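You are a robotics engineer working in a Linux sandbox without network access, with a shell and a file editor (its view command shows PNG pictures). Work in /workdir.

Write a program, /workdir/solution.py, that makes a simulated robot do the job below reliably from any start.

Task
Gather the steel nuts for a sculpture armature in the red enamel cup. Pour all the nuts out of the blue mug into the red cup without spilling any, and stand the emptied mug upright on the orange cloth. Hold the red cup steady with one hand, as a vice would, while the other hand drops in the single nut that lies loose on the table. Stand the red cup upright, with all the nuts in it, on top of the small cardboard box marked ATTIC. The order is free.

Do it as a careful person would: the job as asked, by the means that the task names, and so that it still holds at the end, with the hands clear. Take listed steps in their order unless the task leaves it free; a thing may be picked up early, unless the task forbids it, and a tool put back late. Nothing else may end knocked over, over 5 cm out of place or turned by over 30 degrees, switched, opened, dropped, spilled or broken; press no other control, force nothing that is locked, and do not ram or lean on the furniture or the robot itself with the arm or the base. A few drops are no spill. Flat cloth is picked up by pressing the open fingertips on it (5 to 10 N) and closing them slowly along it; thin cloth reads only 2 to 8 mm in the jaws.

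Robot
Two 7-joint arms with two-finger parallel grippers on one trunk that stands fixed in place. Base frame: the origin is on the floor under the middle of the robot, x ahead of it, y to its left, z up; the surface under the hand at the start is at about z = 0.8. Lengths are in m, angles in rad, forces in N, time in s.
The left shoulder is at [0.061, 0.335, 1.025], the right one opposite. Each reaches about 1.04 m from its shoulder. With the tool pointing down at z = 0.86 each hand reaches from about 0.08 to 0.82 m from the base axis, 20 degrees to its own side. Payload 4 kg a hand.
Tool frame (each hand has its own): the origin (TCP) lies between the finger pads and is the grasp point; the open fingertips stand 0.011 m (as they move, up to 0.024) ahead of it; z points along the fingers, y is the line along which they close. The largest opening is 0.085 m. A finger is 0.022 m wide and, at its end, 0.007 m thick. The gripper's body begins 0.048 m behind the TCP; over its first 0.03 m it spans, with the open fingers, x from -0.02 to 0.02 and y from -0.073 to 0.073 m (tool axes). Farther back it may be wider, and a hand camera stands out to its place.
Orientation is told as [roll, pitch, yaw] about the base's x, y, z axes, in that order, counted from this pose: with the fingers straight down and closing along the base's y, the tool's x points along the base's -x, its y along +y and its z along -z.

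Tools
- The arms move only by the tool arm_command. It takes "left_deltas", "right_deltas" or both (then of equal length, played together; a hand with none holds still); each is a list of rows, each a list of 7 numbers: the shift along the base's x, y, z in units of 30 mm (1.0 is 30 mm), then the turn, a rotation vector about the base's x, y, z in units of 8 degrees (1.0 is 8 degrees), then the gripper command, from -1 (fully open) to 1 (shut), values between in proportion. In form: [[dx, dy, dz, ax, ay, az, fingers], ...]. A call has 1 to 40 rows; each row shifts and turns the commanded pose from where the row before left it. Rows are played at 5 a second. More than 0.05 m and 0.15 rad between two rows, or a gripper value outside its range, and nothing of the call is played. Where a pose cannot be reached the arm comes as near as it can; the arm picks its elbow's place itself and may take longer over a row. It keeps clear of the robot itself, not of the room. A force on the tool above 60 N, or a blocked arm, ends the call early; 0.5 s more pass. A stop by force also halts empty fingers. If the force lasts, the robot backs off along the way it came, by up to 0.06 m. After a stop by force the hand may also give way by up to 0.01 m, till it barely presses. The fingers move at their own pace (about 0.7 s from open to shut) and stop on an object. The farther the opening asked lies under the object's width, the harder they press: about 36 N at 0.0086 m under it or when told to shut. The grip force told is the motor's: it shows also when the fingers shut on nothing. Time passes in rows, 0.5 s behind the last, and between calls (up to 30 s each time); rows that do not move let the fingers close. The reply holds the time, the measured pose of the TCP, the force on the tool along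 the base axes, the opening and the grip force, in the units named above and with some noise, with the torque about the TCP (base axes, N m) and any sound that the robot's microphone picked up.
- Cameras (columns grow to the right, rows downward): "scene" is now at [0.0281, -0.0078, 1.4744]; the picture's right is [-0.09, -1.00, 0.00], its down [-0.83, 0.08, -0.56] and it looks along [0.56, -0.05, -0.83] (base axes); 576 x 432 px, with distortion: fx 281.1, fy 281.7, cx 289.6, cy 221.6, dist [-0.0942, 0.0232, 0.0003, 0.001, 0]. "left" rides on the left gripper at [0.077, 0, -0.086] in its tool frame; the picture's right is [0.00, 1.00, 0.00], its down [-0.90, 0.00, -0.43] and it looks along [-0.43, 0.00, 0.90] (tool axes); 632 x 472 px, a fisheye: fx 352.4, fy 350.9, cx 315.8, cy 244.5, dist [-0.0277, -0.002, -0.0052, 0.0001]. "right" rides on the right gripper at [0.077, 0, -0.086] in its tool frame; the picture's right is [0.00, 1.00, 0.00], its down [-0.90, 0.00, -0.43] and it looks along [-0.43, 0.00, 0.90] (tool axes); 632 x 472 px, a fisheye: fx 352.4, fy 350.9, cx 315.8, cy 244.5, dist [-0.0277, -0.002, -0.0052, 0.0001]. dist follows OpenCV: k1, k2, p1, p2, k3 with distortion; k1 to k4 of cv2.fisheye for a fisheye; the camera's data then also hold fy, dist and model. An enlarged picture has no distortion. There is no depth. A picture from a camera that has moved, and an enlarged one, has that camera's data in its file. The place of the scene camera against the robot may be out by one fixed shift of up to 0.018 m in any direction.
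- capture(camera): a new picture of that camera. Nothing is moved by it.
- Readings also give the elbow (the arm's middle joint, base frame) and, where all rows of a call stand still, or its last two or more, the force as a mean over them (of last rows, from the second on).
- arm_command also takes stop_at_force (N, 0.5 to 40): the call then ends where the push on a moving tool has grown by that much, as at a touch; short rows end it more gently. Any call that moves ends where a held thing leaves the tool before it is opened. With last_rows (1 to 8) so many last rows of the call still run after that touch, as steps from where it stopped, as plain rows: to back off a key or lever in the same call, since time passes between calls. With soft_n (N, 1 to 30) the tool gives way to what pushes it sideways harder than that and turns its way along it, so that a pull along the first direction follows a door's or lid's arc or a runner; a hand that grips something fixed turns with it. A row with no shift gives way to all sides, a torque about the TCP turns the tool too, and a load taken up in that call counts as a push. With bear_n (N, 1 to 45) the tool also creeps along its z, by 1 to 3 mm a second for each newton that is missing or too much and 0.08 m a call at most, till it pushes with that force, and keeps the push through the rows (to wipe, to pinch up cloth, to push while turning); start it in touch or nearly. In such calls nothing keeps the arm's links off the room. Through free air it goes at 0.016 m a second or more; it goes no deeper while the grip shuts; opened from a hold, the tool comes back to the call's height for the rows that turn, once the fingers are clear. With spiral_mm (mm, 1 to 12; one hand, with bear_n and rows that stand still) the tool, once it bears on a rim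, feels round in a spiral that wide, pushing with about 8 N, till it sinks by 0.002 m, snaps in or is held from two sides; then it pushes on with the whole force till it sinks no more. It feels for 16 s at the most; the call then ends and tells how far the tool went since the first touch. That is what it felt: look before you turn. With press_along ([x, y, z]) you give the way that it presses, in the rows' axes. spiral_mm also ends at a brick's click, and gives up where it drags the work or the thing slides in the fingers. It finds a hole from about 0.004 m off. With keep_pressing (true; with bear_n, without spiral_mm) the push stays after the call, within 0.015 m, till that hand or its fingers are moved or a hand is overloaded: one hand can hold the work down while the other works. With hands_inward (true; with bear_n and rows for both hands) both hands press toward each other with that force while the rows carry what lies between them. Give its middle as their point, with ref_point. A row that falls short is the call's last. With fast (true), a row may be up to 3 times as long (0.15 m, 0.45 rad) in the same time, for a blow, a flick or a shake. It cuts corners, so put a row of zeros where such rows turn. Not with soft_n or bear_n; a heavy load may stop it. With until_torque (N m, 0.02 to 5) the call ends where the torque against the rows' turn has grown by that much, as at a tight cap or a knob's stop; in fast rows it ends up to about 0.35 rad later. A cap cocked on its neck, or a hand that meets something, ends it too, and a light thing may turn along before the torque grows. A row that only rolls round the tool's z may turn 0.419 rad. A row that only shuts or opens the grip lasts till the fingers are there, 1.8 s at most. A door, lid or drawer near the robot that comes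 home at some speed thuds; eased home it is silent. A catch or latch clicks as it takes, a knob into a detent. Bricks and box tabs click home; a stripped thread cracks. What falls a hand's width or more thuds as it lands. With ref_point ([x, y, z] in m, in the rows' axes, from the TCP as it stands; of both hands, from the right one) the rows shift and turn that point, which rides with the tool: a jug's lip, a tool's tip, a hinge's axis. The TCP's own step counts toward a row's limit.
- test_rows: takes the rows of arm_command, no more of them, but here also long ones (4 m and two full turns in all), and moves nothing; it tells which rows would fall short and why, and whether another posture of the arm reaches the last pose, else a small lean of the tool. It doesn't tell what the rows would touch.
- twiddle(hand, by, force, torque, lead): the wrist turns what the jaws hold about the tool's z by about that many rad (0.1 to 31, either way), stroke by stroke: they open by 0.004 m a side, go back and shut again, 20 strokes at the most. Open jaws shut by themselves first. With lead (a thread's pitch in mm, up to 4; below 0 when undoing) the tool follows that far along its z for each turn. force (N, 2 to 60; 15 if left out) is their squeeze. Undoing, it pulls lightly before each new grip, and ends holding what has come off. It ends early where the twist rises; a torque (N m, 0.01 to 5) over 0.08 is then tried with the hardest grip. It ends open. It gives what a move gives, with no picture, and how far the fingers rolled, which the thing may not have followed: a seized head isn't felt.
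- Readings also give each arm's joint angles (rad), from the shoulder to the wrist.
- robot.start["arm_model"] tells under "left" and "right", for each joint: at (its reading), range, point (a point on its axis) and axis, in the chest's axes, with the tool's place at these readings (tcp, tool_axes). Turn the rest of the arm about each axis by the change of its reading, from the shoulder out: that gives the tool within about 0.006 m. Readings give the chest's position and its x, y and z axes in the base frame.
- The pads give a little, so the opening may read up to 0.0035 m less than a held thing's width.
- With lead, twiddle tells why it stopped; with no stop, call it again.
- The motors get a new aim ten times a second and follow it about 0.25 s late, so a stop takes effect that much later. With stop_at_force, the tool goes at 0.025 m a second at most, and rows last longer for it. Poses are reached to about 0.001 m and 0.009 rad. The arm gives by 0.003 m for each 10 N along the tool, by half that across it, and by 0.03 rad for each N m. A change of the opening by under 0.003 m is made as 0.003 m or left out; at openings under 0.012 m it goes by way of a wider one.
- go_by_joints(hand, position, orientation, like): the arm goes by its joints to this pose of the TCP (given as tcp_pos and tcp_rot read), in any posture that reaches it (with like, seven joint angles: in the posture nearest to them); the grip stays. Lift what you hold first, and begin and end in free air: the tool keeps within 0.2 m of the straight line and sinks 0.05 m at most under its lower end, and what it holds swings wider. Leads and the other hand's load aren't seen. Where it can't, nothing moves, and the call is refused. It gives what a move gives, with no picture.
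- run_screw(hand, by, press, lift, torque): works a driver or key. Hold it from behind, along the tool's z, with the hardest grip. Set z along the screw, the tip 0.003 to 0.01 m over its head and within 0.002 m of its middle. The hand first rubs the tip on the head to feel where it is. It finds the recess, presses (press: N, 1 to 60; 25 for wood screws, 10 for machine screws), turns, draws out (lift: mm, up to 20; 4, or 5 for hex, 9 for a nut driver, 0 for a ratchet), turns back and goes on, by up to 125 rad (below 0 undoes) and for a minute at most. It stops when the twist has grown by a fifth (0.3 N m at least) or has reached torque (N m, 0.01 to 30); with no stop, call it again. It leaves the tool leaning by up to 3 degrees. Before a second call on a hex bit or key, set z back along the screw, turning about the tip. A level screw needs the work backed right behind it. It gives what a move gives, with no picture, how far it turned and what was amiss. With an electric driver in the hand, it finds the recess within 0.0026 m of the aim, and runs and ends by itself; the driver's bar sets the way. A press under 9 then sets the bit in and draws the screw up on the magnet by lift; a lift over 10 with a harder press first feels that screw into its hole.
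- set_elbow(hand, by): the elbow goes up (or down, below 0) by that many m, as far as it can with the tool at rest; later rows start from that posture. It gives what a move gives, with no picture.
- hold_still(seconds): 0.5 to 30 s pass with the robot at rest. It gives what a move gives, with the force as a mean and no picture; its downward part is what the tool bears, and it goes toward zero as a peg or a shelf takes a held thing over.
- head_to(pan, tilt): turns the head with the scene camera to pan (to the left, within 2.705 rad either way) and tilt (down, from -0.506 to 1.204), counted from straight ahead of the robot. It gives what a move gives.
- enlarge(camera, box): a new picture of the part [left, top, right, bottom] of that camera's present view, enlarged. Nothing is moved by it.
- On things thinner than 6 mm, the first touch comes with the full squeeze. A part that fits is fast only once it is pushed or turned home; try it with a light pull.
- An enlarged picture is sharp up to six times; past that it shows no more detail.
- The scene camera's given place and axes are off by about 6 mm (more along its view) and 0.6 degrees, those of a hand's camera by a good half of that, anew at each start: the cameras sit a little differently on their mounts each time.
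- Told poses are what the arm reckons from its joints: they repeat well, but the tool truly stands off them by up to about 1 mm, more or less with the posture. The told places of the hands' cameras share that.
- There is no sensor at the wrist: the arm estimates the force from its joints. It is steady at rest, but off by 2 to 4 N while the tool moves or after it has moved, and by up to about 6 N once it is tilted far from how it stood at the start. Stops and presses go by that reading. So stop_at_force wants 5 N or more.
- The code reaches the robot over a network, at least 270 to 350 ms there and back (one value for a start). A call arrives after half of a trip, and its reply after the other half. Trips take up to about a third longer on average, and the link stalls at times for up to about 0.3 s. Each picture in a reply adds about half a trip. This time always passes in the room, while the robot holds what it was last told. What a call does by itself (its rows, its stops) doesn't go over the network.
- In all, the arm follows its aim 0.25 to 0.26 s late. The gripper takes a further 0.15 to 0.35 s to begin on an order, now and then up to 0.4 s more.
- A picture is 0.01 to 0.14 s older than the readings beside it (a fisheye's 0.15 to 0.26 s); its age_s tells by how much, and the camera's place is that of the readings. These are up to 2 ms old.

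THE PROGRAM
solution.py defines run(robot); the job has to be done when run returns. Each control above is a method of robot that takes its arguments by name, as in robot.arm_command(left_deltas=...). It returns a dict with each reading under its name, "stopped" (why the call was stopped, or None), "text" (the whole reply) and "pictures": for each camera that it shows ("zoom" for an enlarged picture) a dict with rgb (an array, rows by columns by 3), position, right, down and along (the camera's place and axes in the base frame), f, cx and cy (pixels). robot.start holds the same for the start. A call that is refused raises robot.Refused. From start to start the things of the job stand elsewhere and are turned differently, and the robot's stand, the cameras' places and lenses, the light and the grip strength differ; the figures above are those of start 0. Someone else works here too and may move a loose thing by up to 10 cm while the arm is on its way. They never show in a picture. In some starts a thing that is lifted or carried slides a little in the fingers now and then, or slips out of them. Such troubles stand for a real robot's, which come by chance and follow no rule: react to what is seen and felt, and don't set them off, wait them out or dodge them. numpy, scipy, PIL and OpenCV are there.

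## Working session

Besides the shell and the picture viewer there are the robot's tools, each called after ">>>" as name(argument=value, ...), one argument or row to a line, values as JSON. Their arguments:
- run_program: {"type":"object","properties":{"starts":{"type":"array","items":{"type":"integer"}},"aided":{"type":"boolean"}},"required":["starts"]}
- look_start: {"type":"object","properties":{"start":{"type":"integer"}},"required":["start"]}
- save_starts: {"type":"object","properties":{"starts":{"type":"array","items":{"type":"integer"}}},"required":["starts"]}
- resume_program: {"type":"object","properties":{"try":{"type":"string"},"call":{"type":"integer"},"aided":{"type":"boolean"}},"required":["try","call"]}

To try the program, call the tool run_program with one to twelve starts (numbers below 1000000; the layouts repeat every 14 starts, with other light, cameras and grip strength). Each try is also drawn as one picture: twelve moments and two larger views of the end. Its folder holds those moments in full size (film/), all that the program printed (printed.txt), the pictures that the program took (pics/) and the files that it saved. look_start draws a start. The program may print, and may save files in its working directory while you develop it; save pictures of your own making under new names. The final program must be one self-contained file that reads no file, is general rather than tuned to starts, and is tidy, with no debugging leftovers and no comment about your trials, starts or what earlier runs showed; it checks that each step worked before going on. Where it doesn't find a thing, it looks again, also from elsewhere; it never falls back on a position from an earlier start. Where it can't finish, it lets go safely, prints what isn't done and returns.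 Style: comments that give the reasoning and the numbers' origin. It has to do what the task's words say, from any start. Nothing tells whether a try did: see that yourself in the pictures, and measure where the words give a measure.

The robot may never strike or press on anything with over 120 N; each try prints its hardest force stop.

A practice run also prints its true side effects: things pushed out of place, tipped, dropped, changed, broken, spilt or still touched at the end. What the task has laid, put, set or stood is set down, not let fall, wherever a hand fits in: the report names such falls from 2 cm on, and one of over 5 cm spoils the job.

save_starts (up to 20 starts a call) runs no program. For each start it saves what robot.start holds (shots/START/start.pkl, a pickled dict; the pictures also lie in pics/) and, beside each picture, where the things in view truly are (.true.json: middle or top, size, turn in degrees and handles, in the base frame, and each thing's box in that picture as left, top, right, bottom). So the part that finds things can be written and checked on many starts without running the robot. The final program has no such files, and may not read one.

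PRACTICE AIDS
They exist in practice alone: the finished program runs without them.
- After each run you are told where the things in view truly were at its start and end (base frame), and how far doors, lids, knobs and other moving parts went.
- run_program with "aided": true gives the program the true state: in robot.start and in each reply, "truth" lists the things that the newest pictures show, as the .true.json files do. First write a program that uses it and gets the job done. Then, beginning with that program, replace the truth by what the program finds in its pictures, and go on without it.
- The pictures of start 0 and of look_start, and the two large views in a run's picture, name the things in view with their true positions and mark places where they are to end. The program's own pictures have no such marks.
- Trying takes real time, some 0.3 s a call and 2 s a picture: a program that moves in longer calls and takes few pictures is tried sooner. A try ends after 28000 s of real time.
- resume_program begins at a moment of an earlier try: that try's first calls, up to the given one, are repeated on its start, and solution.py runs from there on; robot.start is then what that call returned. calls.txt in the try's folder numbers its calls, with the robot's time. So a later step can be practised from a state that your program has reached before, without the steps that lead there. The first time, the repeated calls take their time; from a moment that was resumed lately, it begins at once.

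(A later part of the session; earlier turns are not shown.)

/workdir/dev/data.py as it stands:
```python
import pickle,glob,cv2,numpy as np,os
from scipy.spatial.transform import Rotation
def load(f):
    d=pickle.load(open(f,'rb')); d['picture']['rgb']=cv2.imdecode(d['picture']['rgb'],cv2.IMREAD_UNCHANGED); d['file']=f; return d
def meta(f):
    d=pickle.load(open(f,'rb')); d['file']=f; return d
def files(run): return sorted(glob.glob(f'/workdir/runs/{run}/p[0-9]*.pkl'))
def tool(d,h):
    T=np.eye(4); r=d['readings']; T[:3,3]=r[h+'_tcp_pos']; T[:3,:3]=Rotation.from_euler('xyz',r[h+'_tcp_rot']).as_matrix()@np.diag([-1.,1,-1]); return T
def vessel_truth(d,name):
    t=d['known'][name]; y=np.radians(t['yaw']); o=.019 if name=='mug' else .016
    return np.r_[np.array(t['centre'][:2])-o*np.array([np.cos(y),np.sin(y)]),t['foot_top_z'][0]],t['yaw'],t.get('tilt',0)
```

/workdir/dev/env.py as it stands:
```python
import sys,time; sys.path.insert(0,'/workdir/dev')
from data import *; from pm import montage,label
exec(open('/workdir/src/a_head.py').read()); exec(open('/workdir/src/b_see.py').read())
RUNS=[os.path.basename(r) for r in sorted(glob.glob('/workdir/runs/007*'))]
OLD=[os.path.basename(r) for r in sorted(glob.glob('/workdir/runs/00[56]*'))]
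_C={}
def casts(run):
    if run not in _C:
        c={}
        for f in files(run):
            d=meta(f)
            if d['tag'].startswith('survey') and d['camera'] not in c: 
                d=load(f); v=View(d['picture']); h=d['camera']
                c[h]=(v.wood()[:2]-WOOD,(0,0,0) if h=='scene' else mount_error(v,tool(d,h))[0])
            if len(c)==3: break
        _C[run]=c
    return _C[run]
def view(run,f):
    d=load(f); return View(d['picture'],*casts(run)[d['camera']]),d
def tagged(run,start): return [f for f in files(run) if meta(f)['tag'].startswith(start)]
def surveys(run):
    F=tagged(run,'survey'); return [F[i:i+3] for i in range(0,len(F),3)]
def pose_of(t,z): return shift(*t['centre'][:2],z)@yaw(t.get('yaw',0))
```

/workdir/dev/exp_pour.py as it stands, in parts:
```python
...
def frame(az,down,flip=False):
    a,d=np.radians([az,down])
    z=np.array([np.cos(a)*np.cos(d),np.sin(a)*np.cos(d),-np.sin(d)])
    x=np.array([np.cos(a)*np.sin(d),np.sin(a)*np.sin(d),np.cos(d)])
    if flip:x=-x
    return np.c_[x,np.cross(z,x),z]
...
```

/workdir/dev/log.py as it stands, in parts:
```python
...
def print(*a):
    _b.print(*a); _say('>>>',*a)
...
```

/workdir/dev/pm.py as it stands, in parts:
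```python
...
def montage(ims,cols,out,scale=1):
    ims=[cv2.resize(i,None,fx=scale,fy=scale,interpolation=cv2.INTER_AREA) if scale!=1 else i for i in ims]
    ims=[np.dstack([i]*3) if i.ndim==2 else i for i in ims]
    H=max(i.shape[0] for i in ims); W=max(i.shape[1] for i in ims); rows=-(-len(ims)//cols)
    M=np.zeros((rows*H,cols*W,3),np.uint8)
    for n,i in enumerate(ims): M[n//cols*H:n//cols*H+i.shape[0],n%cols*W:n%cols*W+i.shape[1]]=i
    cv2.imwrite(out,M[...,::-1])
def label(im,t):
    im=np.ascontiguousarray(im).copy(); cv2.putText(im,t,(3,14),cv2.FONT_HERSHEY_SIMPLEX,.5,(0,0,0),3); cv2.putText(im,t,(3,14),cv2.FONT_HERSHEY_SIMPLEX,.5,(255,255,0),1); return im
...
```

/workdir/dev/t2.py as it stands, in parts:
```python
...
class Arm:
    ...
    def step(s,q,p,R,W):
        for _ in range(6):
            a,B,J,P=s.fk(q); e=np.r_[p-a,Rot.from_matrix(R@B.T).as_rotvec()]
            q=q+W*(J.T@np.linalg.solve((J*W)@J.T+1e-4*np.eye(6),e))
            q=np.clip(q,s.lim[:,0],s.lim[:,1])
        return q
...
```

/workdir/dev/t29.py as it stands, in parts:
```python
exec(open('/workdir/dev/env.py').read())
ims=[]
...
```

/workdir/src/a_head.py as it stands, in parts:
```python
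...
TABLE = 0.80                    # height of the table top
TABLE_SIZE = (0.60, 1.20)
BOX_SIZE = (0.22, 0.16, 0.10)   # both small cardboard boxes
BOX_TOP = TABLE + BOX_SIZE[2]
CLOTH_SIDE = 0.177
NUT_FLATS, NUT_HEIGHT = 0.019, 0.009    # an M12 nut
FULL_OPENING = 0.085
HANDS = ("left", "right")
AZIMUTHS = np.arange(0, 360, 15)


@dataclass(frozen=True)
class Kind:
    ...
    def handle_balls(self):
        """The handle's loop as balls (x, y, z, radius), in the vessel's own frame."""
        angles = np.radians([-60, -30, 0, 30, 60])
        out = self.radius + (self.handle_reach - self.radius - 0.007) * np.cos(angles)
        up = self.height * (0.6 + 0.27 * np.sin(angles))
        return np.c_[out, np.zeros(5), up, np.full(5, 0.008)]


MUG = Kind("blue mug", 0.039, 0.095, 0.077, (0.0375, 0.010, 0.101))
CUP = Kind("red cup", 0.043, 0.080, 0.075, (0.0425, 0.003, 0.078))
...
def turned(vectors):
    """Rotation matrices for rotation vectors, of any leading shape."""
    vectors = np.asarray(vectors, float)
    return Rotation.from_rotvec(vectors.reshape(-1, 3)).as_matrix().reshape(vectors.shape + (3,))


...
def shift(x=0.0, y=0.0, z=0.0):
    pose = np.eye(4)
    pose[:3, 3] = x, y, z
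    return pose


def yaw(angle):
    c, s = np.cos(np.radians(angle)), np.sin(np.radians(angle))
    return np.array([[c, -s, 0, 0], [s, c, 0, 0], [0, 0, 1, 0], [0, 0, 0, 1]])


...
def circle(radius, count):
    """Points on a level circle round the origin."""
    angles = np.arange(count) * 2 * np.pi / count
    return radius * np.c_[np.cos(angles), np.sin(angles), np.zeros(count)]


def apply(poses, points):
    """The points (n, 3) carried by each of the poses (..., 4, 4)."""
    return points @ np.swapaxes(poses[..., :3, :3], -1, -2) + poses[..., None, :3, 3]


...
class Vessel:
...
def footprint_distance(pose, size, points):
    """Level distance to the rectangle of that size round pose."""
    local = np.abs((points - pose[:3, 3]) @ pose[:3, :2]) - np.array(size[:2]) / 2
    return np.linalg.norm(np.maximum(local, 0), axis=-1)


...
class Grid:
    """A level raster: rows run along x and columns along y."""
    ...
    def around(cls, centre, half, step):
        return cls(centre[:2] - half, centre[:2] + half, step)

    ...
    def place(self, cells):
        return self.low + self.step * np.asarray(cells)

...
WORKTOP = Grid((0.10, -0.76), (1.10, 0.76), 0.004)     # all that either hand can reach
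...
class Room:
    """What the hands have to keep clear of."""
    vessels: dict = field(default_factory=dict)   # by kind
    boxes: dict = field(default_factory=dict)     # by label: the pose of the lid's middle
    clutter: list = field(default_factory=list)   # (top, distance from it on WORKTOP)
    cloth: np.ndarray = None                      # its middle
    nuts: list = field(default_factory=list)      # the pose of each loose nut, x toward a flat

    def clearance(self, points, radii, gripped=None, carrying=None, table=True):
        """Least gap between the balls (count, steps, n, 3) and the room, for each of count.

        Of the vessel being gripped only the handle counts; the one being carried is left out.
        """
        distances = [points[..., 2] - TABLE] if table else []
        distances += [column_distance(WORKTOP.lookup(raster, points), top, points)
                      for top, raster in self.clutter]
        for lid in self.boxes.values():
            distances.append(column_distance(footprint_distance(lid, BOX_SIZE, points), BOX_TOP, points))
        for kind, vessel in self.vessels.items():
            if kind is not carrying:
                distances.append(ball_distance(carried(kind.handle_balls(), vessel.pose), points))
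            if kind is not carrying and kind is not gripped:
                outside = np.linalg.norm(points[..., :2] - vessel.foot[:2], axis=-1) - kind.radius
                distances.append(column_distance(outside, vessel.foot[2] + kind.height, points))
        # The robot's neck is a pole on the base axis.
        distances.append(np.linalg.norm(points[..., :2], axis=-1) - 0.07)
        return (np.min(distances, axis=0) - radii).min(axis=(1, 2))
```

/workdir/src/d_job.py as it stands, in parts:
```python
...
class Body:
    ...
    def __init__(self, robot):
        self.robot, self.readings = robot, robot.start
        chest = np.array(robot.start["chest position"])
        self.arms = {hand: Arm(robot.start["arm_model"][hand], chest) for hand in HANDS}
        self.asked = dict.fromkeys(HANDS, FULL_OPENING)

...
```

```bash
cd /workdir; cat > src/b_see.py <<'E'
# ---------------------------------------------------------------- pictures and colours

# A colour is (redness, yellowness, light) = (log R/G, log G/B, log G), with each camera's
# cast taken out. Redness and yellowness add up to the warmth. Whatever the lamp, they read:
#   wood (0.24, 0.36)       cardboard (0.16, 0.29)    cloth (0.5, 0.68)
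#   red cup (1.0, 0.4)      blue mug (-0.35, -0.5)    white, grey and steel about (0, 0.05)
# Cardboard lids are 0.3 lighter than the wood, white print and paper 0.7.
WOOD = np.array([0.24, 0.36])


class View:
    """A picture, looked up by points in the base frame."""

    def __init__(self, picture, cast=(0, 0), offset=(0, 0, 0)):
        self.lens = picture
        self.axes = np.array([picture["right"], picture["down"], picture["along"]], float)
        self.origin = np.array(picture["position"]) + offset @ self.axes
        self.on_hand = picture.get("model") == "fisheye"
        # The 6 keeps the grain of dark pixels from reading as colour.
        red, green, blue = np.moveaxis(np.log(picture["rgb"].astype(np.float32) + 6), -1, 0)
        self.image = np.dstack([red - green - cast[0], green - blue - cast[1], green]).astype(np.float32)

    def pixels(self, points):
        x, y, z = np.moveaxis((points - self.origin) @ self.axes.T, -1, 0)
        lens, k = self.lens, self.lens["dist"]
        if self.on_hand:
            aside = np.maximum(np.hypot(x, y), 1e-9)
            angle = np.minimum(np.arctan2(aside, z), 1.4)
            scale = angle * np.polyval([k[3], k[2], k[1], k[0], 1], angle ** 2) / aside
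            u, v = x * scale, y * scale
        else:
            x, y = x / np.maximum(z, 1e-3), y / np.maximum(z, 1e-3)
            square = np.minimum(x * x + y * y, 3)
            scale = np.polyval([k[4], k[1], k[0], 1], square)
            u = x * scale + 2 * k[2] * x * y + k[3] * (square + 2 * x * x)
            v = y * scale + 2 * k[3] * x * y + k[2] * (square + 2 * y * y)
        return np.stack([lens["cx"] + lens["f"] * u, lens["cy"] + lens["fy"] * v], axis=-1)

    def colours(self, points):
        """The three parts of the colour seen toward each of a raster of points; NaN if unseen."""
        found = cv2.remap(self.image, self.pixels(points).astype(np.float32), None, cv2.INTER_LINEAR,
                          borderValue=(np.nan,) * 3)
        return np.moveaxis(found, -1, 0)

    def without(self, solids):
        """The view with some solids, each given as a set of points, blanked out."""
        view = copy(self)
        view.image = self.image.copy()
        for points in solids:
            hull = cv2.convexHull(np.clip(self.pixels(points), -5000, 5000).astype(np.int32))
            cv2.fillConvexPoly(view.image, hull, (np.nan,) * 3)
        return view

    def wood(self):
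        """The colour of the table: that of most of what is warm on the worktop."""
        colours = self.colours(WORKTOP.points(TABLE)[::3, ::3]).reshape(3, -1)
        warm = colours[:, colours[0] + colours[1] > 0.3]
        return np.median(warm, axis=1) if warm.size else np.r_[WOOD, np.nan]


def sign(margin, width):
    """-1 to 1 as the margin goes from -width to width; 0 where nothing is seen."""
    return np.nan_to_num(np.clip(margin / width, -1, 1))


def is_wood(redness, yellowness):
    return np.hypot(redness - WOOD[0], yellowness - WOOD[1]) < 0.12


def is_cloth(redness, yellowness):
    return (np.abs(redness - 0.5) < 0.15) & (np.abs(yellowness - 0.68) < 0.17)


def is_ground(redness, yellowness):
    """Wood, cloth or cardboard, also in shadow; not red ink or yellow plastic."""
    return (redness + yellowness > 0.35) & (np.abs(yellowness - redness - 0.1) < 0.2)


def glazed(redness, yellowness, kind):
    """How like the vessel's outside a colour is; the glaze mirrors some of the table."""
    if kind is CUP:
        return sign(np.minimum(redness - 0.45, redness - yellowness), 0.15)
    return sign(0.1 - redness - yellowness, 0.4)


def climb(score, start, step):
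    """The nearby maximum of score, to a twentieth of the first step."""
    simplex = start + np.r_[np.zeros((1, len(start))), np.eye(len(start)) * step]
    return optimize.minimize(lambda x: -score(x), start, method="Nelder-Mead",
                             options=dict(initial_simplex=simplex, xatol=step / 20, fatol=np.inf)).x


def mount_error(view, tool):
    """How far a hand's camera sits from its told place, in its own axes.

    It may be as much as the 3.5 mm that the open jaws have to spare round the mug.
    The side of each open finger is a light strip between the dark pad and the dark
    links, 45 to 50.5 mm from the middle, that begins 26.5 mm behind the TCP.
    """
    inner = [(0.045, z, 1, 0) for z in np.linspace(-0.022, 0.007, 6)]
    outer = [(0.0505, z, -1, 0) for z in np.linspace(-0.022, -0.005, 6)]
    root = [(y, -0.0265, 0, 1) for y in np.linspace(0.046, 0.0495, 6)]
    edges = apply(tool, np.array([(0.011, side * (y + inward * dy), z + inward * dz) for inward in (0.001, -0.001)
                                  for y, z, dy, dz in inner + outer + root for side in (1, -1)]))

    def contrast(offsets):
        light = view.colours(edges - np.reshape(offsets, (-1, 1, 3)) @ view.axes)[2]
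        inside, outside = np.split(light, 2, axis=1)
        return np.tanh((inside - outside) / 0.5).mean(axis=1)

    offsets = np.array(list(product(np.linspace(-0.012, 0.012, 17), repeat=3)))
    best = climb(lambda offset: contrast(offset)[0], offsets[contrast(offsets).argmax()], 0.001)
    return best if contrast(best)[0] > 0.7 else np.zeros(3)


# ---------------------------------------------------------------- finding flat things

def mosaic(views, z, judge):
    """judge's verdicts (1, -1, or 0 for none) at the level z of WORKTOP; near views count most."""
    points, total, weight = WORKTOP.points(z), np.zeros(WORKTOP.shape), 1e-6
    for view in views:
        if view.origin[2] > z + 0.12:   # lower views smear whatever is in the way over the level
            redness, yellowness, light = view.colours(points)
            verdicts = judge(redness, yellowness, light - view.wood()[2])
            trust = (1 if view.on_hand else 0.5) / np.linalg.norm(points - view.origin, axis=-1) ** 3
            total, weight = total + trust * verdicts, weight + trust * (np.abs(verdicts) + 0.02)
    return total / weight


def match(verdicts, pattern, angles, z, least, last=None):
    """The pose at which a pattern of weights agrees best with the verdicts, if by the share least.

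    Where the thing was last seen, it may be partly hidden by now, and less will do.
    """
    favour = 0 if last is None else 0.15 * (np.linalg.norm(WORKTOP.points(z) - last[:3, 3], axis=-1) < 0.02)
    found = []
    for angle in angles:
        weights = ndimage.rotate(pattern / np.abs(pattern).sum(), angle, order=1)
        scores = cv2.filter2D(verdicts.astype(np.float32), -1, weights, borderType=cv2.BORDER_CONSTANT) + favour
        found.append((scores.max(), *WORKTOP.place(np.unravel_index(scores.argmax(), scores.shape)), angle))
    score, x, y, angle = max(found)
    return shift(x, y, z) @ yaw(angle) if score > least else None


def patch(size, border=0.0):
    """A pattern that wants a rectangle, and a border of something else round it."""
    inside = np.ones(np.round(np.array(size) / WORKTOP.step).astype(int))
    return np.pad(inside, round(border / WORKTOP.step), constant_values=-1)


def find_table(views):
    """Only the table top reads as wood at the same place from several sides."""
    votes = sum(1.0 * is_wood(*view.colours(WORKTOP.points(TABLE))[:2]) for view in views)
    return match(np.where(votes >= 2, 1, -0.2), patch(TABLE_SIZE), range(-12, 13, 2), TABLE, 0.3)


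def find_cloth(views, last):
    def judge(redness, yellowness, _):
        orange = ndimage.binary_closing(is_cloth(redness, yellowness), np.ones((7, 7)))  # over its stripes
        return np.where(orange, 1, -1 * is_wood(redness, yellowness))

    return match(mosaic(views, TABLE, judge), patch(CLOTH_SIZE, 0.02), range(0, 90, 6), TABLE, 0.3, last)


# The white print on each lid, as strokes: (width, points) in mm from the lid's middle.
PRINTS = {
    "ATTIC": [(10, [(-77, -28), (-63, 30), (-48, -28)]), (8, [(-71, -13), (-54, -13)]),
              (10, [(-30, -28), (-30, 30)]), (10, [(3, -28), (3, 30)]), (8, [(-40, 30), (14, 30)]),
              (10, [(29, -28), (29, 30)]),
              (10, [(73, 14), (70, 28), (52, 28), (48, 0), (52, -27), (70, -27), (73, -12)])],
    "CELLAR": [(20, [(-110, -46), (110, -46)]), (8, [(-92, 21), (35, 21)])]}    # a band, small letters


def find_lid(views, label, last):
    """The lid with that label: half of the pattern wants its print, half wants cardboard round it."""
    def judge(redness, yellowness, light):
        warmth = redness + yellowness
        white = (warmth < 0.35) & (light > 0.35)
        strokes = white & ~ndimage.binary_opening(white, np.ones((9, 9)))
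        return 1 * strokes - ((warmth > 0.35) & (warmth < 0.55) & (light > 0))

    size = np.round(np.array(BOX_SIZE[:2]) * 1000).astype(int)
    ink = np.zeros(size, np.float32)
    for width, points in PRINTS[label]:
        cv2.polylines(ink, [np.int32(points + size // 2)[:, ::-1].copy()], False, 1, width)
    ink = cv2.resize(ink, patch(BOX_SIZE[:2]).shape[::-1], interpolation=cv2.INTER_AREA)
    pattern = ink / ink.sum() - (1 - ink) / (1 - ink).sum()
    return match(mosaic(views, BOX_TOP, judge), pattern, range(0, 360, 5), BOX_TOP, 0.42, last)


# ---------------------------------------------------------------- finding the mug and the cup

class Outline:
    """What the rays of one view that pass near a point say about a vessel there."""

    def __init__(self, view, kind, point, reach):
        self.kind, self.origin = kind, view.origin
        ahead = point - view.origin
        steps = np.linspace(-1, 1, 90) * (0.085 + reach)
        rays = ahead + np.stack(np.meshgrid(steps, steps), axis=-1) @ np.linalg.svd(ahead[None])[2][1:]
        redness, yellowness, light = view.colours(view.origin + rays).reshape(3, -1)
        self.rays, self.blur = rays.reshape(-1, 3), 2 * (steps[1] - steps[0])
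        # What is dark may be a finger in the way, and speaks only weakly against the vessel.
        lit = sign(light + np.maximum(redness, 0) - np.log(60), 0.3)
        pale = sign(0.25 - np.abs(redness + yellowness - 0.15), 0.15)
        self.wall = np.maximum(glazed(redness, yellowness, kind), -0.6 - 0.4 * lit)
        self.mouth = np.maximum(np.minimum(pale, lit), -0.6 - 0.4 * lit)

    def cover(self, pose):
        """How far each ray meets the coloured wall, and the white mouth, of the vessel at pose."""
        radius, bottom, top = self.kind.outline
        eye, rays = (self.origin - pose[:3, 3]) @ pose[:3, :3], self.rays @ pose[:3, :3]
        to_base, to_rim = (np.array([[bottom], [top]]) - eye[2]) / (rays[:, 2] + 1e-12)
        to_axis = -rays[:, :2] @ eye[:2] / (rays[:, :2] ** 2).sum(axis=1)

        def within(along):
            off_axis = np.hypot(eye[0] + along * rays[:, 0], eye[1] + along * rays[:, 1])
            return np.clip((radius - off_axis) / self.blur + 0.5, 0, 1)

        body = within(np.clip(to_axis, np.minimum(to_base, to_rim), np.maximum(to_base, to_rim)))
        mouth = within(to_rim) * (eye[2] > top)
        return body - mouth, mouth

    def area(self, pose):
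        return np.sum(self.cover(pose)) + 1

    def agreement(self, pose):
        wall, mouth = self.cover(pose)
        return wall @ self.wall + mouth @ self.mouth

    def firmness(self, pose):
        """The share of the agreement that is lost, at the least, 3 cm from pose."""
        beside = max(self.agreement(shift(*step) @ pose) for step in circle(0.03, 12))
        return (self.agreement(pose) - max(beside, 0)) / self.area(pose)

    def handle_votes(self, pose):
        """For each of AZIMUTHS, how well a handle there agrees with what is seen beside the body."""
        loops = apply(pose @ np.array([yaw(azimuth) for azimuth in AZIMUTHS]), self.kind.handle_balls()[:, :3])
        sights, units = loops - self.origin, self.rays / np.linalg.norm(self.rays, axis=1, keepdims=True)
        misses = (sights ** 2).sum(axis=-1)[..., None] - (sights @ units.T) ** 2
        return (misses.min(axis=1) < 0.009 ** 2) @ ((1 - sum(self.cover(pose))) * (self.wall + 0.3))


def fit_vessel(views, kind, foot, reach, handle=None):
    """The vessel that stands within about reach of foot; None if no hand's camera shows it.

    The scene camera's place is too unsure to help with more than the handle.
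    """
    places, weights, votes = [], [], 0
    for view in views:
        outline = Outline(view, kind, foot + [0, 0, kind.height / 2], reach + 0.02)

        def score(place):
            return outline.agreement(shift(*place, foot[2]))

        start = max(Grid.around(foot, reach, 0.01).points(0)[..., :2].reshape(-1, 2), key=score)
        pose = shift(*climb(score, start, 0.005), foot[2])
        firmness = outline.firmness(pose)
        if firmness > 0.1:
            votes = votes + outline.handle_votes(pose)
            if view.on_hand:
                places.append(pose[:3, 3])
                weights.append((firmness / np.sum((view.origin - foot) ** 2)) ** 2)
    if not places:
        return None
    return Vessel(kind, np.average(places, axis=0, weights=weights),
                  AZIMUTHS[np.argmax(votes)] if handle is None else handle)


def find_vessel(views, kind, lids):
    """Search the table and the lids for where the vessel's colour shows from most sides."""
    feet, votes = WORKTOP.points(TABLE), 0
    for lid in lids:
        feet[footprint_distance(lid, BOX_SIZE, feet) == 0, 2] = BOX_TOP
    for view in views:
        glaze = glazed(*view.colours(feet + [0, 0, kind.height / 3])[:2], kind) > 0.8
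        votes = votes + np.sqrt(ndimage.gaussian_filter(1.0 * glaze, 0.025 / WORKTOP.step))
    return fit_vessel(views, kind, feet[np.unravel_index(votes.argmax(), votes.shape)], 0.05)


def fit_held(view, kind, pose):
    """The pose of the vessel in the hand that view is from; pose itself unless it clearly slid."""
    outline = Outline(view, kind, (pose @ shift(z=0.7 * kind.height))[:3, 3], 0.01)
    area = outline.area(pose)

    def slid(change):
        """Shifted, and tilted about the rim's middle; a tilt counts by what it does 5 cm from there."""
        motion = shift(*change[:3])
        motion[:3, :3] = turned(np.r_[change[3:] / 0.05, 0])
        return pose @ shift(z=kind.height) @ motion @ shift(z=-kind.height)

    def score(change):
        # Coming nearer, to cover more of a pale wall behind it, must not pay; 1 cm costs 0.02.
        return outline.agreement(slid(change)) / max(area, outline.area(slid(change))) - 200 * change @ change

    best = climb(score, climb(score, np.zeros(5), 0.004), 0.004)
    return slid(best) if score(best) > score(np.zeros(5)) + 0.05 else pose


def shows_nuts(view, kind, pose):
    """Whether the vessel's bottom has sharp detail: bare it reads under 0.07, with nuts over 0.13."""
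    points = Grid.around(np.zeros(2), 0.03, 0.001).points(0.012)
    eye = (view.origin - pose[:3, 3]) @ pose[:3, :3]
    at_rim = points + (eye - points) * (kind.height - 0.012) / (eye[2] - 0.012)
    shown = ((np.linalg.norm(points[..., :2], axis=-1) < 0.022)
             & (np.linalg.norm(at_rim[..., :2], axis=-1) < kind.radius - 0.009))
    light = view.colours(apply(pose, points))[2]
    detail = np.abs(ndimage.gaussian_filter(light, 1) - ndimage.gaussian_filter(light, 3))
    return np.sum(detail[shown] > 0.1) > 0.05 * shown.sum()


# ---------------------------------------------------------------- finding nuts and obstacles

def vessel_solids(kind, pose, margin):
    """Point sets that enclose a vessel's body and its handle."""
    ring = circle(kind.radius + margin, 16)
    handle = CUBE * [0.02 + margin, 0.008 + margin, 0.03] + [kind.handle_reach - 0.02, 0, 0.6 * kind.height]
    return [apply(pose, np.r_[ring, ring + [0, 0, kind.outline[2] + margin / 2]]), apply(pose, handle)]


def known_solids(room):
    """Point sets that enclose the boxes and vessels, with 8 mm for the errors of their places."""
    box = CUBE * (np.array(BOX_SIZE) / 2 + 0.008) - [0, 0, BOX_SIZE[2] / 2]
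    return [apply(lid, box) for lid in room.boxes.values()] + [
        solid for kind, vessel in room.vessels.items() for solid in vessel_solids(kind, vessel.pose, 0.008)]


def steel_spots(view, grid):
    """How much greyer a nut-sized spot at each cell is than nearly all of a ring round it.

    A nut's top face gives 0.3 to 0.45, or half of that in the hand's shadow. Its
    sides mirror the table. What is unseen is taken for wood.
    """
    redness, yellowness, _ = colours = view.colours(grid.points(TABLE + NUT_HEIGHT))
    colours[:2, np.isnan(redness)] = WOOD[:, None]
    warmth = np.maximum(redness + yellowness, 0)
    spot = ndimage.gaussian_filter(warmth, 0.005 / grid.step)
    ground = ndimage.gaussian_filter(warmth * is_ground(redness, yellowness), 0.0015 / grid.step)
    steps = np.round(circle(0.016 / grid.step, 16)[:, :2]).astype(int)
    return np.minimum(np.sort([np.roll(ground, step, axis=(0, 1)) for step in steps], axis=0)[2], 0.7) - spot


def find_nuts(views, room, grid):
    """The places on the grid where a hand's camera shows a loose nut, the clearest first."""
    points, solids = grid.points(TABLE), known_solids(room)
    scores = np.max([steel_spots(view.without(solids), grid) for view in views if view.on_hand], axis=0)
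    # Where the cloth's stripes cross, they give up to 0.2.
    scores -= 0.1 * (footprint_distance(room.cloth, CLOTH_SIZE, points) < 0.01)
    scores[footprint_distance(room.table, np.array(TABLE_SIZE) - 0.03, points) > 0] = 0
    peaks = (scores > 0.15) & (scores == ndimage.maximum_filter(scores, int(0.035 / grid.step)))
    nuts = []
    for cell in sorted(map(tuple, np.argwhere(peaks)), key=lambda cell: -scores[cell]):
        top = (np.linalg.norm(points - points[cell], axis=-1) < 0.012) & (scores > 0.6 * scores[cell])
        nuts.append((points[top].mean(axis=0), scores[cell]))
    return nuts


def find_clutter(views, room):
    """Whatever else stands about, as (top, distance from it on WORKTOP).

    A place at some level is taken if a view sees something unknown there and no view
    sees past it to the ground. Such things are under 4 cm high (letter, meter) or
    under 12 cm (cash box), and the wall stands 3 cm behind the table.
    """
    points, table = WORKTOP.points(TABLE), room.table
    clutter = [(2.0, np.maximum(TABLE_SIZE[0] / 2 + 0.02 - (points - table[:3, 3]) @ table[:3, 0], 0))]
    views = [view.without(known_solids(room)) for view in views]
    unknown = footprint_distance(room.cloth, CLOTH_SIZE, points) > 0.01
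    for nut in room.nuts:
        unknown &= np.linalg.norm(points - nut, axis=-1) > 0.03
    for level, top in ((0.010, 0.038), (0.070, 0.120)):
        seen, free = False, False
        for view in views:
            redness, yellowness, light = view.colours(points + [0, 0, level])
            past = is_ground(redness, yellowness)
            if level > 0.04:    # the low things are lighter than the wood, the high ones are not
                past |= light > view.wood()[2] + 0.3
            seen = seen | (~np.isnan(light) & ~past & view.on_hand)
            # Less 8 mm for the error of a hand camera's place, or 2 cm for the scene camera's.
            free = free | ndimage.binary_erosion(past, iterations=2 if view.on_hand else 5)
        # Near the table's edge the rays go on to the floor or the wall instead.
        on_table = footprint_distance(table, np.array(TABLE_SIZE) - 0.03 - 1.5 * level, points) == 0
        taken = ndimage.binary_opening(seen & ~free & unknown & on_table, np.ones((5, 5)))
        if taken.any():
            clutter.append((TABLE + top, ndimage.distance_transform_edt(~taken) * WORKTOP.step))
    return clutter
E
python3 - <<'E'
s=open('src/a_head.py').read()
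s=s.replace("CLOTH_SIDE = 0.177\n","CLOTH_SIZE = (0.177, 0.177)\n")
s=s.replace("AZIMUTHS = np.arange(0, 360, 15)\n","AZIMUTHS = np.arange(0, 360, 15)\nCUBE = np.array(list(product((-1, 1), repeat=3)))   # its corners\n")
s=s.replace('''    vessels: dict = field(default_factory=dict)   # by kind
''','''    table: np.ndarray = None                      # the pose of its top's middle
    cloth: np.ndarray = None                      # the pose of its middle
    vessels: dict = field(default_factory=dict)   # by kind
''').replace('''    cloth: np.ndarray = None                      # its middle
''','').replace("# the pose of each loose nut, x toward a flat","# the place on the table of each loose one")
open('src/a_head.py','w').write(s)
s=open('dev/env.py').read()
s=s.replace("mount_error(v,tool(d,h))[0]","mount_error(v,tool(d,h))")
s+='''
def room_of(V,last=None):
    r=Room(); last=last or Room(); r.table=find_table(V); r.cloth=find_cloth(V,last.cloth)
    r.boxes={l:p for l in PRINTS if (p:=find_lid(V,l,last.boxes.get(l))) is not None}
    r.vessels={k:find_vessel(V,k,r.boxes.values()) for k in(MUG,CUP)}
    return r
def nuts_of(d): return [np.array(t['centre']) for t in d['truth'] if t['name']=='steel nut' and t['centre'][2]<.82 and all(np.linalg.norm(np.array(t['centre'][:2])-vessel_truth(d,n)[0][:2])>.045 for n in('mug','enamel mug'))]
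'''
open('dev/env.py','w').write(s)
E
cat > dev/t30.py <<'E'
exec(open('/workdir/dev/env.py').read())
G=Grid((0.10, -0.76), (1.10, 0.76), 0.002); ims=[]
for run in (RUNS+OLD)[int(sys.argv[1])::2]:
    room=None; out=[]; prev=None
    try: S=surveys(run); casts(run)
    except Exception as e: print(run,e); continue
    FF=files(run)
    for f in FF:
        F=[s for s in S if s[0]==f]; tag=meta(f)['tag']; k=k+1 if tag==prev else 0; prev=tag
        if F:
            F=F[0]; V=[view(run,f)[0] for f in F]; room=room_of(V,room); g=G
            if not all(room.vessels.values()) or room.cloth is None or 'ATTIC' not in room.boxes: out.append('MISSING'); room=None; continue
        elif tag.startswith('corrected<reach<take_nut') and k<3 and room and nuts_of(meta(f)):
            F=[f]; V=[view(run,f)[0]]; g=Grid.around(nuts_of(meta(f))[0],.05,.001)
        else: continue
        N=[n for f in F for n in nuts_of(meta(f))]; found=find_nuts(V,room,g); s='S' if g is G else 'r'
        if N and not any(np.linalg.norm(p[:2]-N[0][:2])<.015 for p,q in found): s+=' MISS'; found.append((N[0],-1))
        for p,q in found:
            e=np.linalg.norm(p[:2]-N[0][:2]) if N else 1
            s+=f' {q:.2f}/{e*1000:.0f}' if e<.015 else f' F{q:.2f}'
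            if (e>=.015 and g is G) or q<.22 and e<.015:
                for v in V[-2:]: ims.append(label(cv2.remap(v.lens['rgb'],v.pixels(Grid.around(p,.05,.001).points(.809)).astype(np.float32),None,cv2.INTER_LINEAR),f'{run[9:]} {q:.2f}'))
        out.append(s)
    print(run[4:],' | '.join(out))
if ims: montage(ims[:120],12,f'/workdir/dev/m{sys.argv[1]}.png')
E
export OMP_NUM_THREADS=1; time (python3 dev/t30.py 0 > /tmp/a.txt 2>&1 &  python3 dev/t30.py 1 > /tmp/b.txt 2>&1; wait); cat /tmp/a.txt /tmp/b.txt; python3 -c "
import cv2,numpy as np
cv2.imwrite('dev/m.png',np.vstack([cv2.imread('dev/m0.png'),cv2.imread('dev/m1.png')]))"
```

```text
start14 S 0.43/7 | S 0.42/7 | r 0.42/4 | r 0.37/3 F0.24 | r 0.35/2 | S | S
start16 S 0.42/8 F0.18 | S 0.42/9 F0.18 | r 0.42/2 | r 0.38/1 | r 0.35/1 F0.32 F0.18 | S | S
start18 S 0.36/1 F0.18 F0.17 | S 0.36/1 F0.18 F0.16 | r 0.42/2 | r 0.35/2 | r 0.28/2 F0.26 F0.23 | S F0.15 | S F0.18
start21 S 0.38/3 F0.27 F0.26 F0.16 | S 0.42/4 F0.27 F0.26 F0.16 | r 0.39/3 | r 0.34/2 F0.31 F0.22 | r 0.31/1 | S F0.16 | S F0.16
start24 S 0.41/1 | S 0.41/1 | r 0.42/3 | r 0.35/2 | r 0.29/1 F0.24 F0.22 | S F0.41 F0.18 | S F0.41 F0.17
start26 S 0.43/3 F0.19 F0.17 | S 0.45/2 F0.23 F0.17 | r 0.38/3 | r 0.36/2 | r 0.35/1 F0.23 F0.20 | S | S
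start1 S 0.44/1 F0.31 | S 0.46/1 F0.30 F0.22 | r 0.43/4 | r 0.37/2 | r 0.32/1 F0.28 F0.16 | S | S | S
start3 S 0.39/0 F0.17 | S 0.42/1 F0.16 | r 0.38/4 | r 0.38/2 | r 0.36/2 | S | S F0.19
start11 S 0.43/0 F0.16 | S 0.43/1 F0.16 F0.15 | r 0.45/3 | r 0.36/3 F0.26 F0.17 | r 0.35/2 | S | S
start13 S 0.22/3 F0.19 | S 0.25/3 F0.20 F0.19 | r 0.44/1 | r 0.36/1 | r 0.29/0 F0.23 F0.17 | S | S
start5 S 0.41/2 | S 0.42/2 | S 0.41/2 | r 0.42/1 | r 0.41/1 | r 0.37/1 F0.24 F0.15 | S | S
start7 S 0.42/1 F0.33 F0.33 | S 0.42/1 F0.34 F0.33 | r 0.40/4 | r 0.38/3 | r F0.36 0.35/3 F0.34 | S F0.18 | S
start9 S 0.45/1 F0.19 F0.15 F0.15 | S 0.46/1 | r 0.39/1 | r 0.36/1 | r F0.28 0.27/1 F0.18 | S | S
start15 S 0.44/5 F0.31 F0.23 F0.23 F0.19 F0.18 | S 0.44/4 F0.27 F0.23 F0.23 F0.17 F0.17 | r 0.45/1 | r 0.40/0 | r 0.33/0 F0.27 F0.22 | S 0.39/7 F0.27 F0.24 F0.24 F0.18 F0.17 | r 0.34/0 | r 0.25/1 | r 0.22/1 | S F0.31 | S F0.30 F0.18
start17 S 0.41/6 | S 0.41/6 | r 0.39/5 | r 0.39/4 | r 0.39/3 | S | S
start19 S 0.43/2 | S 0.44/3 F0.16 | r 0.39/1 | r 0.39/0 | r 0.34/0 F0.26 F0.16 | S | S
start22 S 0.43/2 F0.25 F0.16 | S 0.41/3 F0.27 F0.17 | r 0.35/3 | r 0.21/3 | r 0.19/3 | S | S
start25 S 0.43/2 F0.33 F0.28 F0.16 F0.16 | S 0.44/2 F0.33 F0.29 F0.16 | r 0.38/1 | r 0.35/0 F0.16 | r 0.28/1 | S F0.16 F0.16 | S F0.16 F0.15
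start27 S F0.32 F0.28 F0.28 F0.27 0.23/2 F0.21 F0.16 | S F0.32 F0.29 F0.28 F0.28 0.26/3 F0.17 | r 0.35/2 | r 0.27/2 | r 0.23/1 F0.21 | S | S F0.16
start2 S 0.42/1 F0.17 | S 0.42/2 F0.18 | r 0.38/2 | r 0.34/1 | r F0.33 0.30/2 F0.23 | S | S
start10 S 0.40/7 0.39/12 F0.17 | S 0.40/7 0.39/13 F0.15 | r 0.37/3 | r 0.35/2 | r 0.33/2 F0.24 | S | S
start12 S 0.42/2 | S 0.43/3 | r 0.41/3 | r 0.37/2 | r 0.35/1 F0.25 F0.23 | S | S
start4 S 0.35/5 F0.32 F0.29 F0.23 | S 0.35/5 F0.33 F0.29 F0.24 | r 0.41/0 | r 0.39/0 | r 0.37/0 F0.26 | S F0.36 | S F0.34 F0.15 F0.15
start6 S 0.44/2 F0.16 | S 0.46/6 | r 0.37/3 | r 0.34/3 | r 0.37/1 F0.23 F0.18 | S | S
start8 S 0.39/3 | S 0.42/3 | r 0.33/2 | r 0.15/2 | r 0.32/1 | S 0.44/3 | r 0.41/3 | r 0.33/2 | r 0.35/2 F0.26 | S 0.42/2 | r 0.39/3 | r 0.32/2 | r 0.33/2 F0.27 F0.26 | S | S
real	7m51.455s
user	13m6.332s
sys	1m51.099s
```

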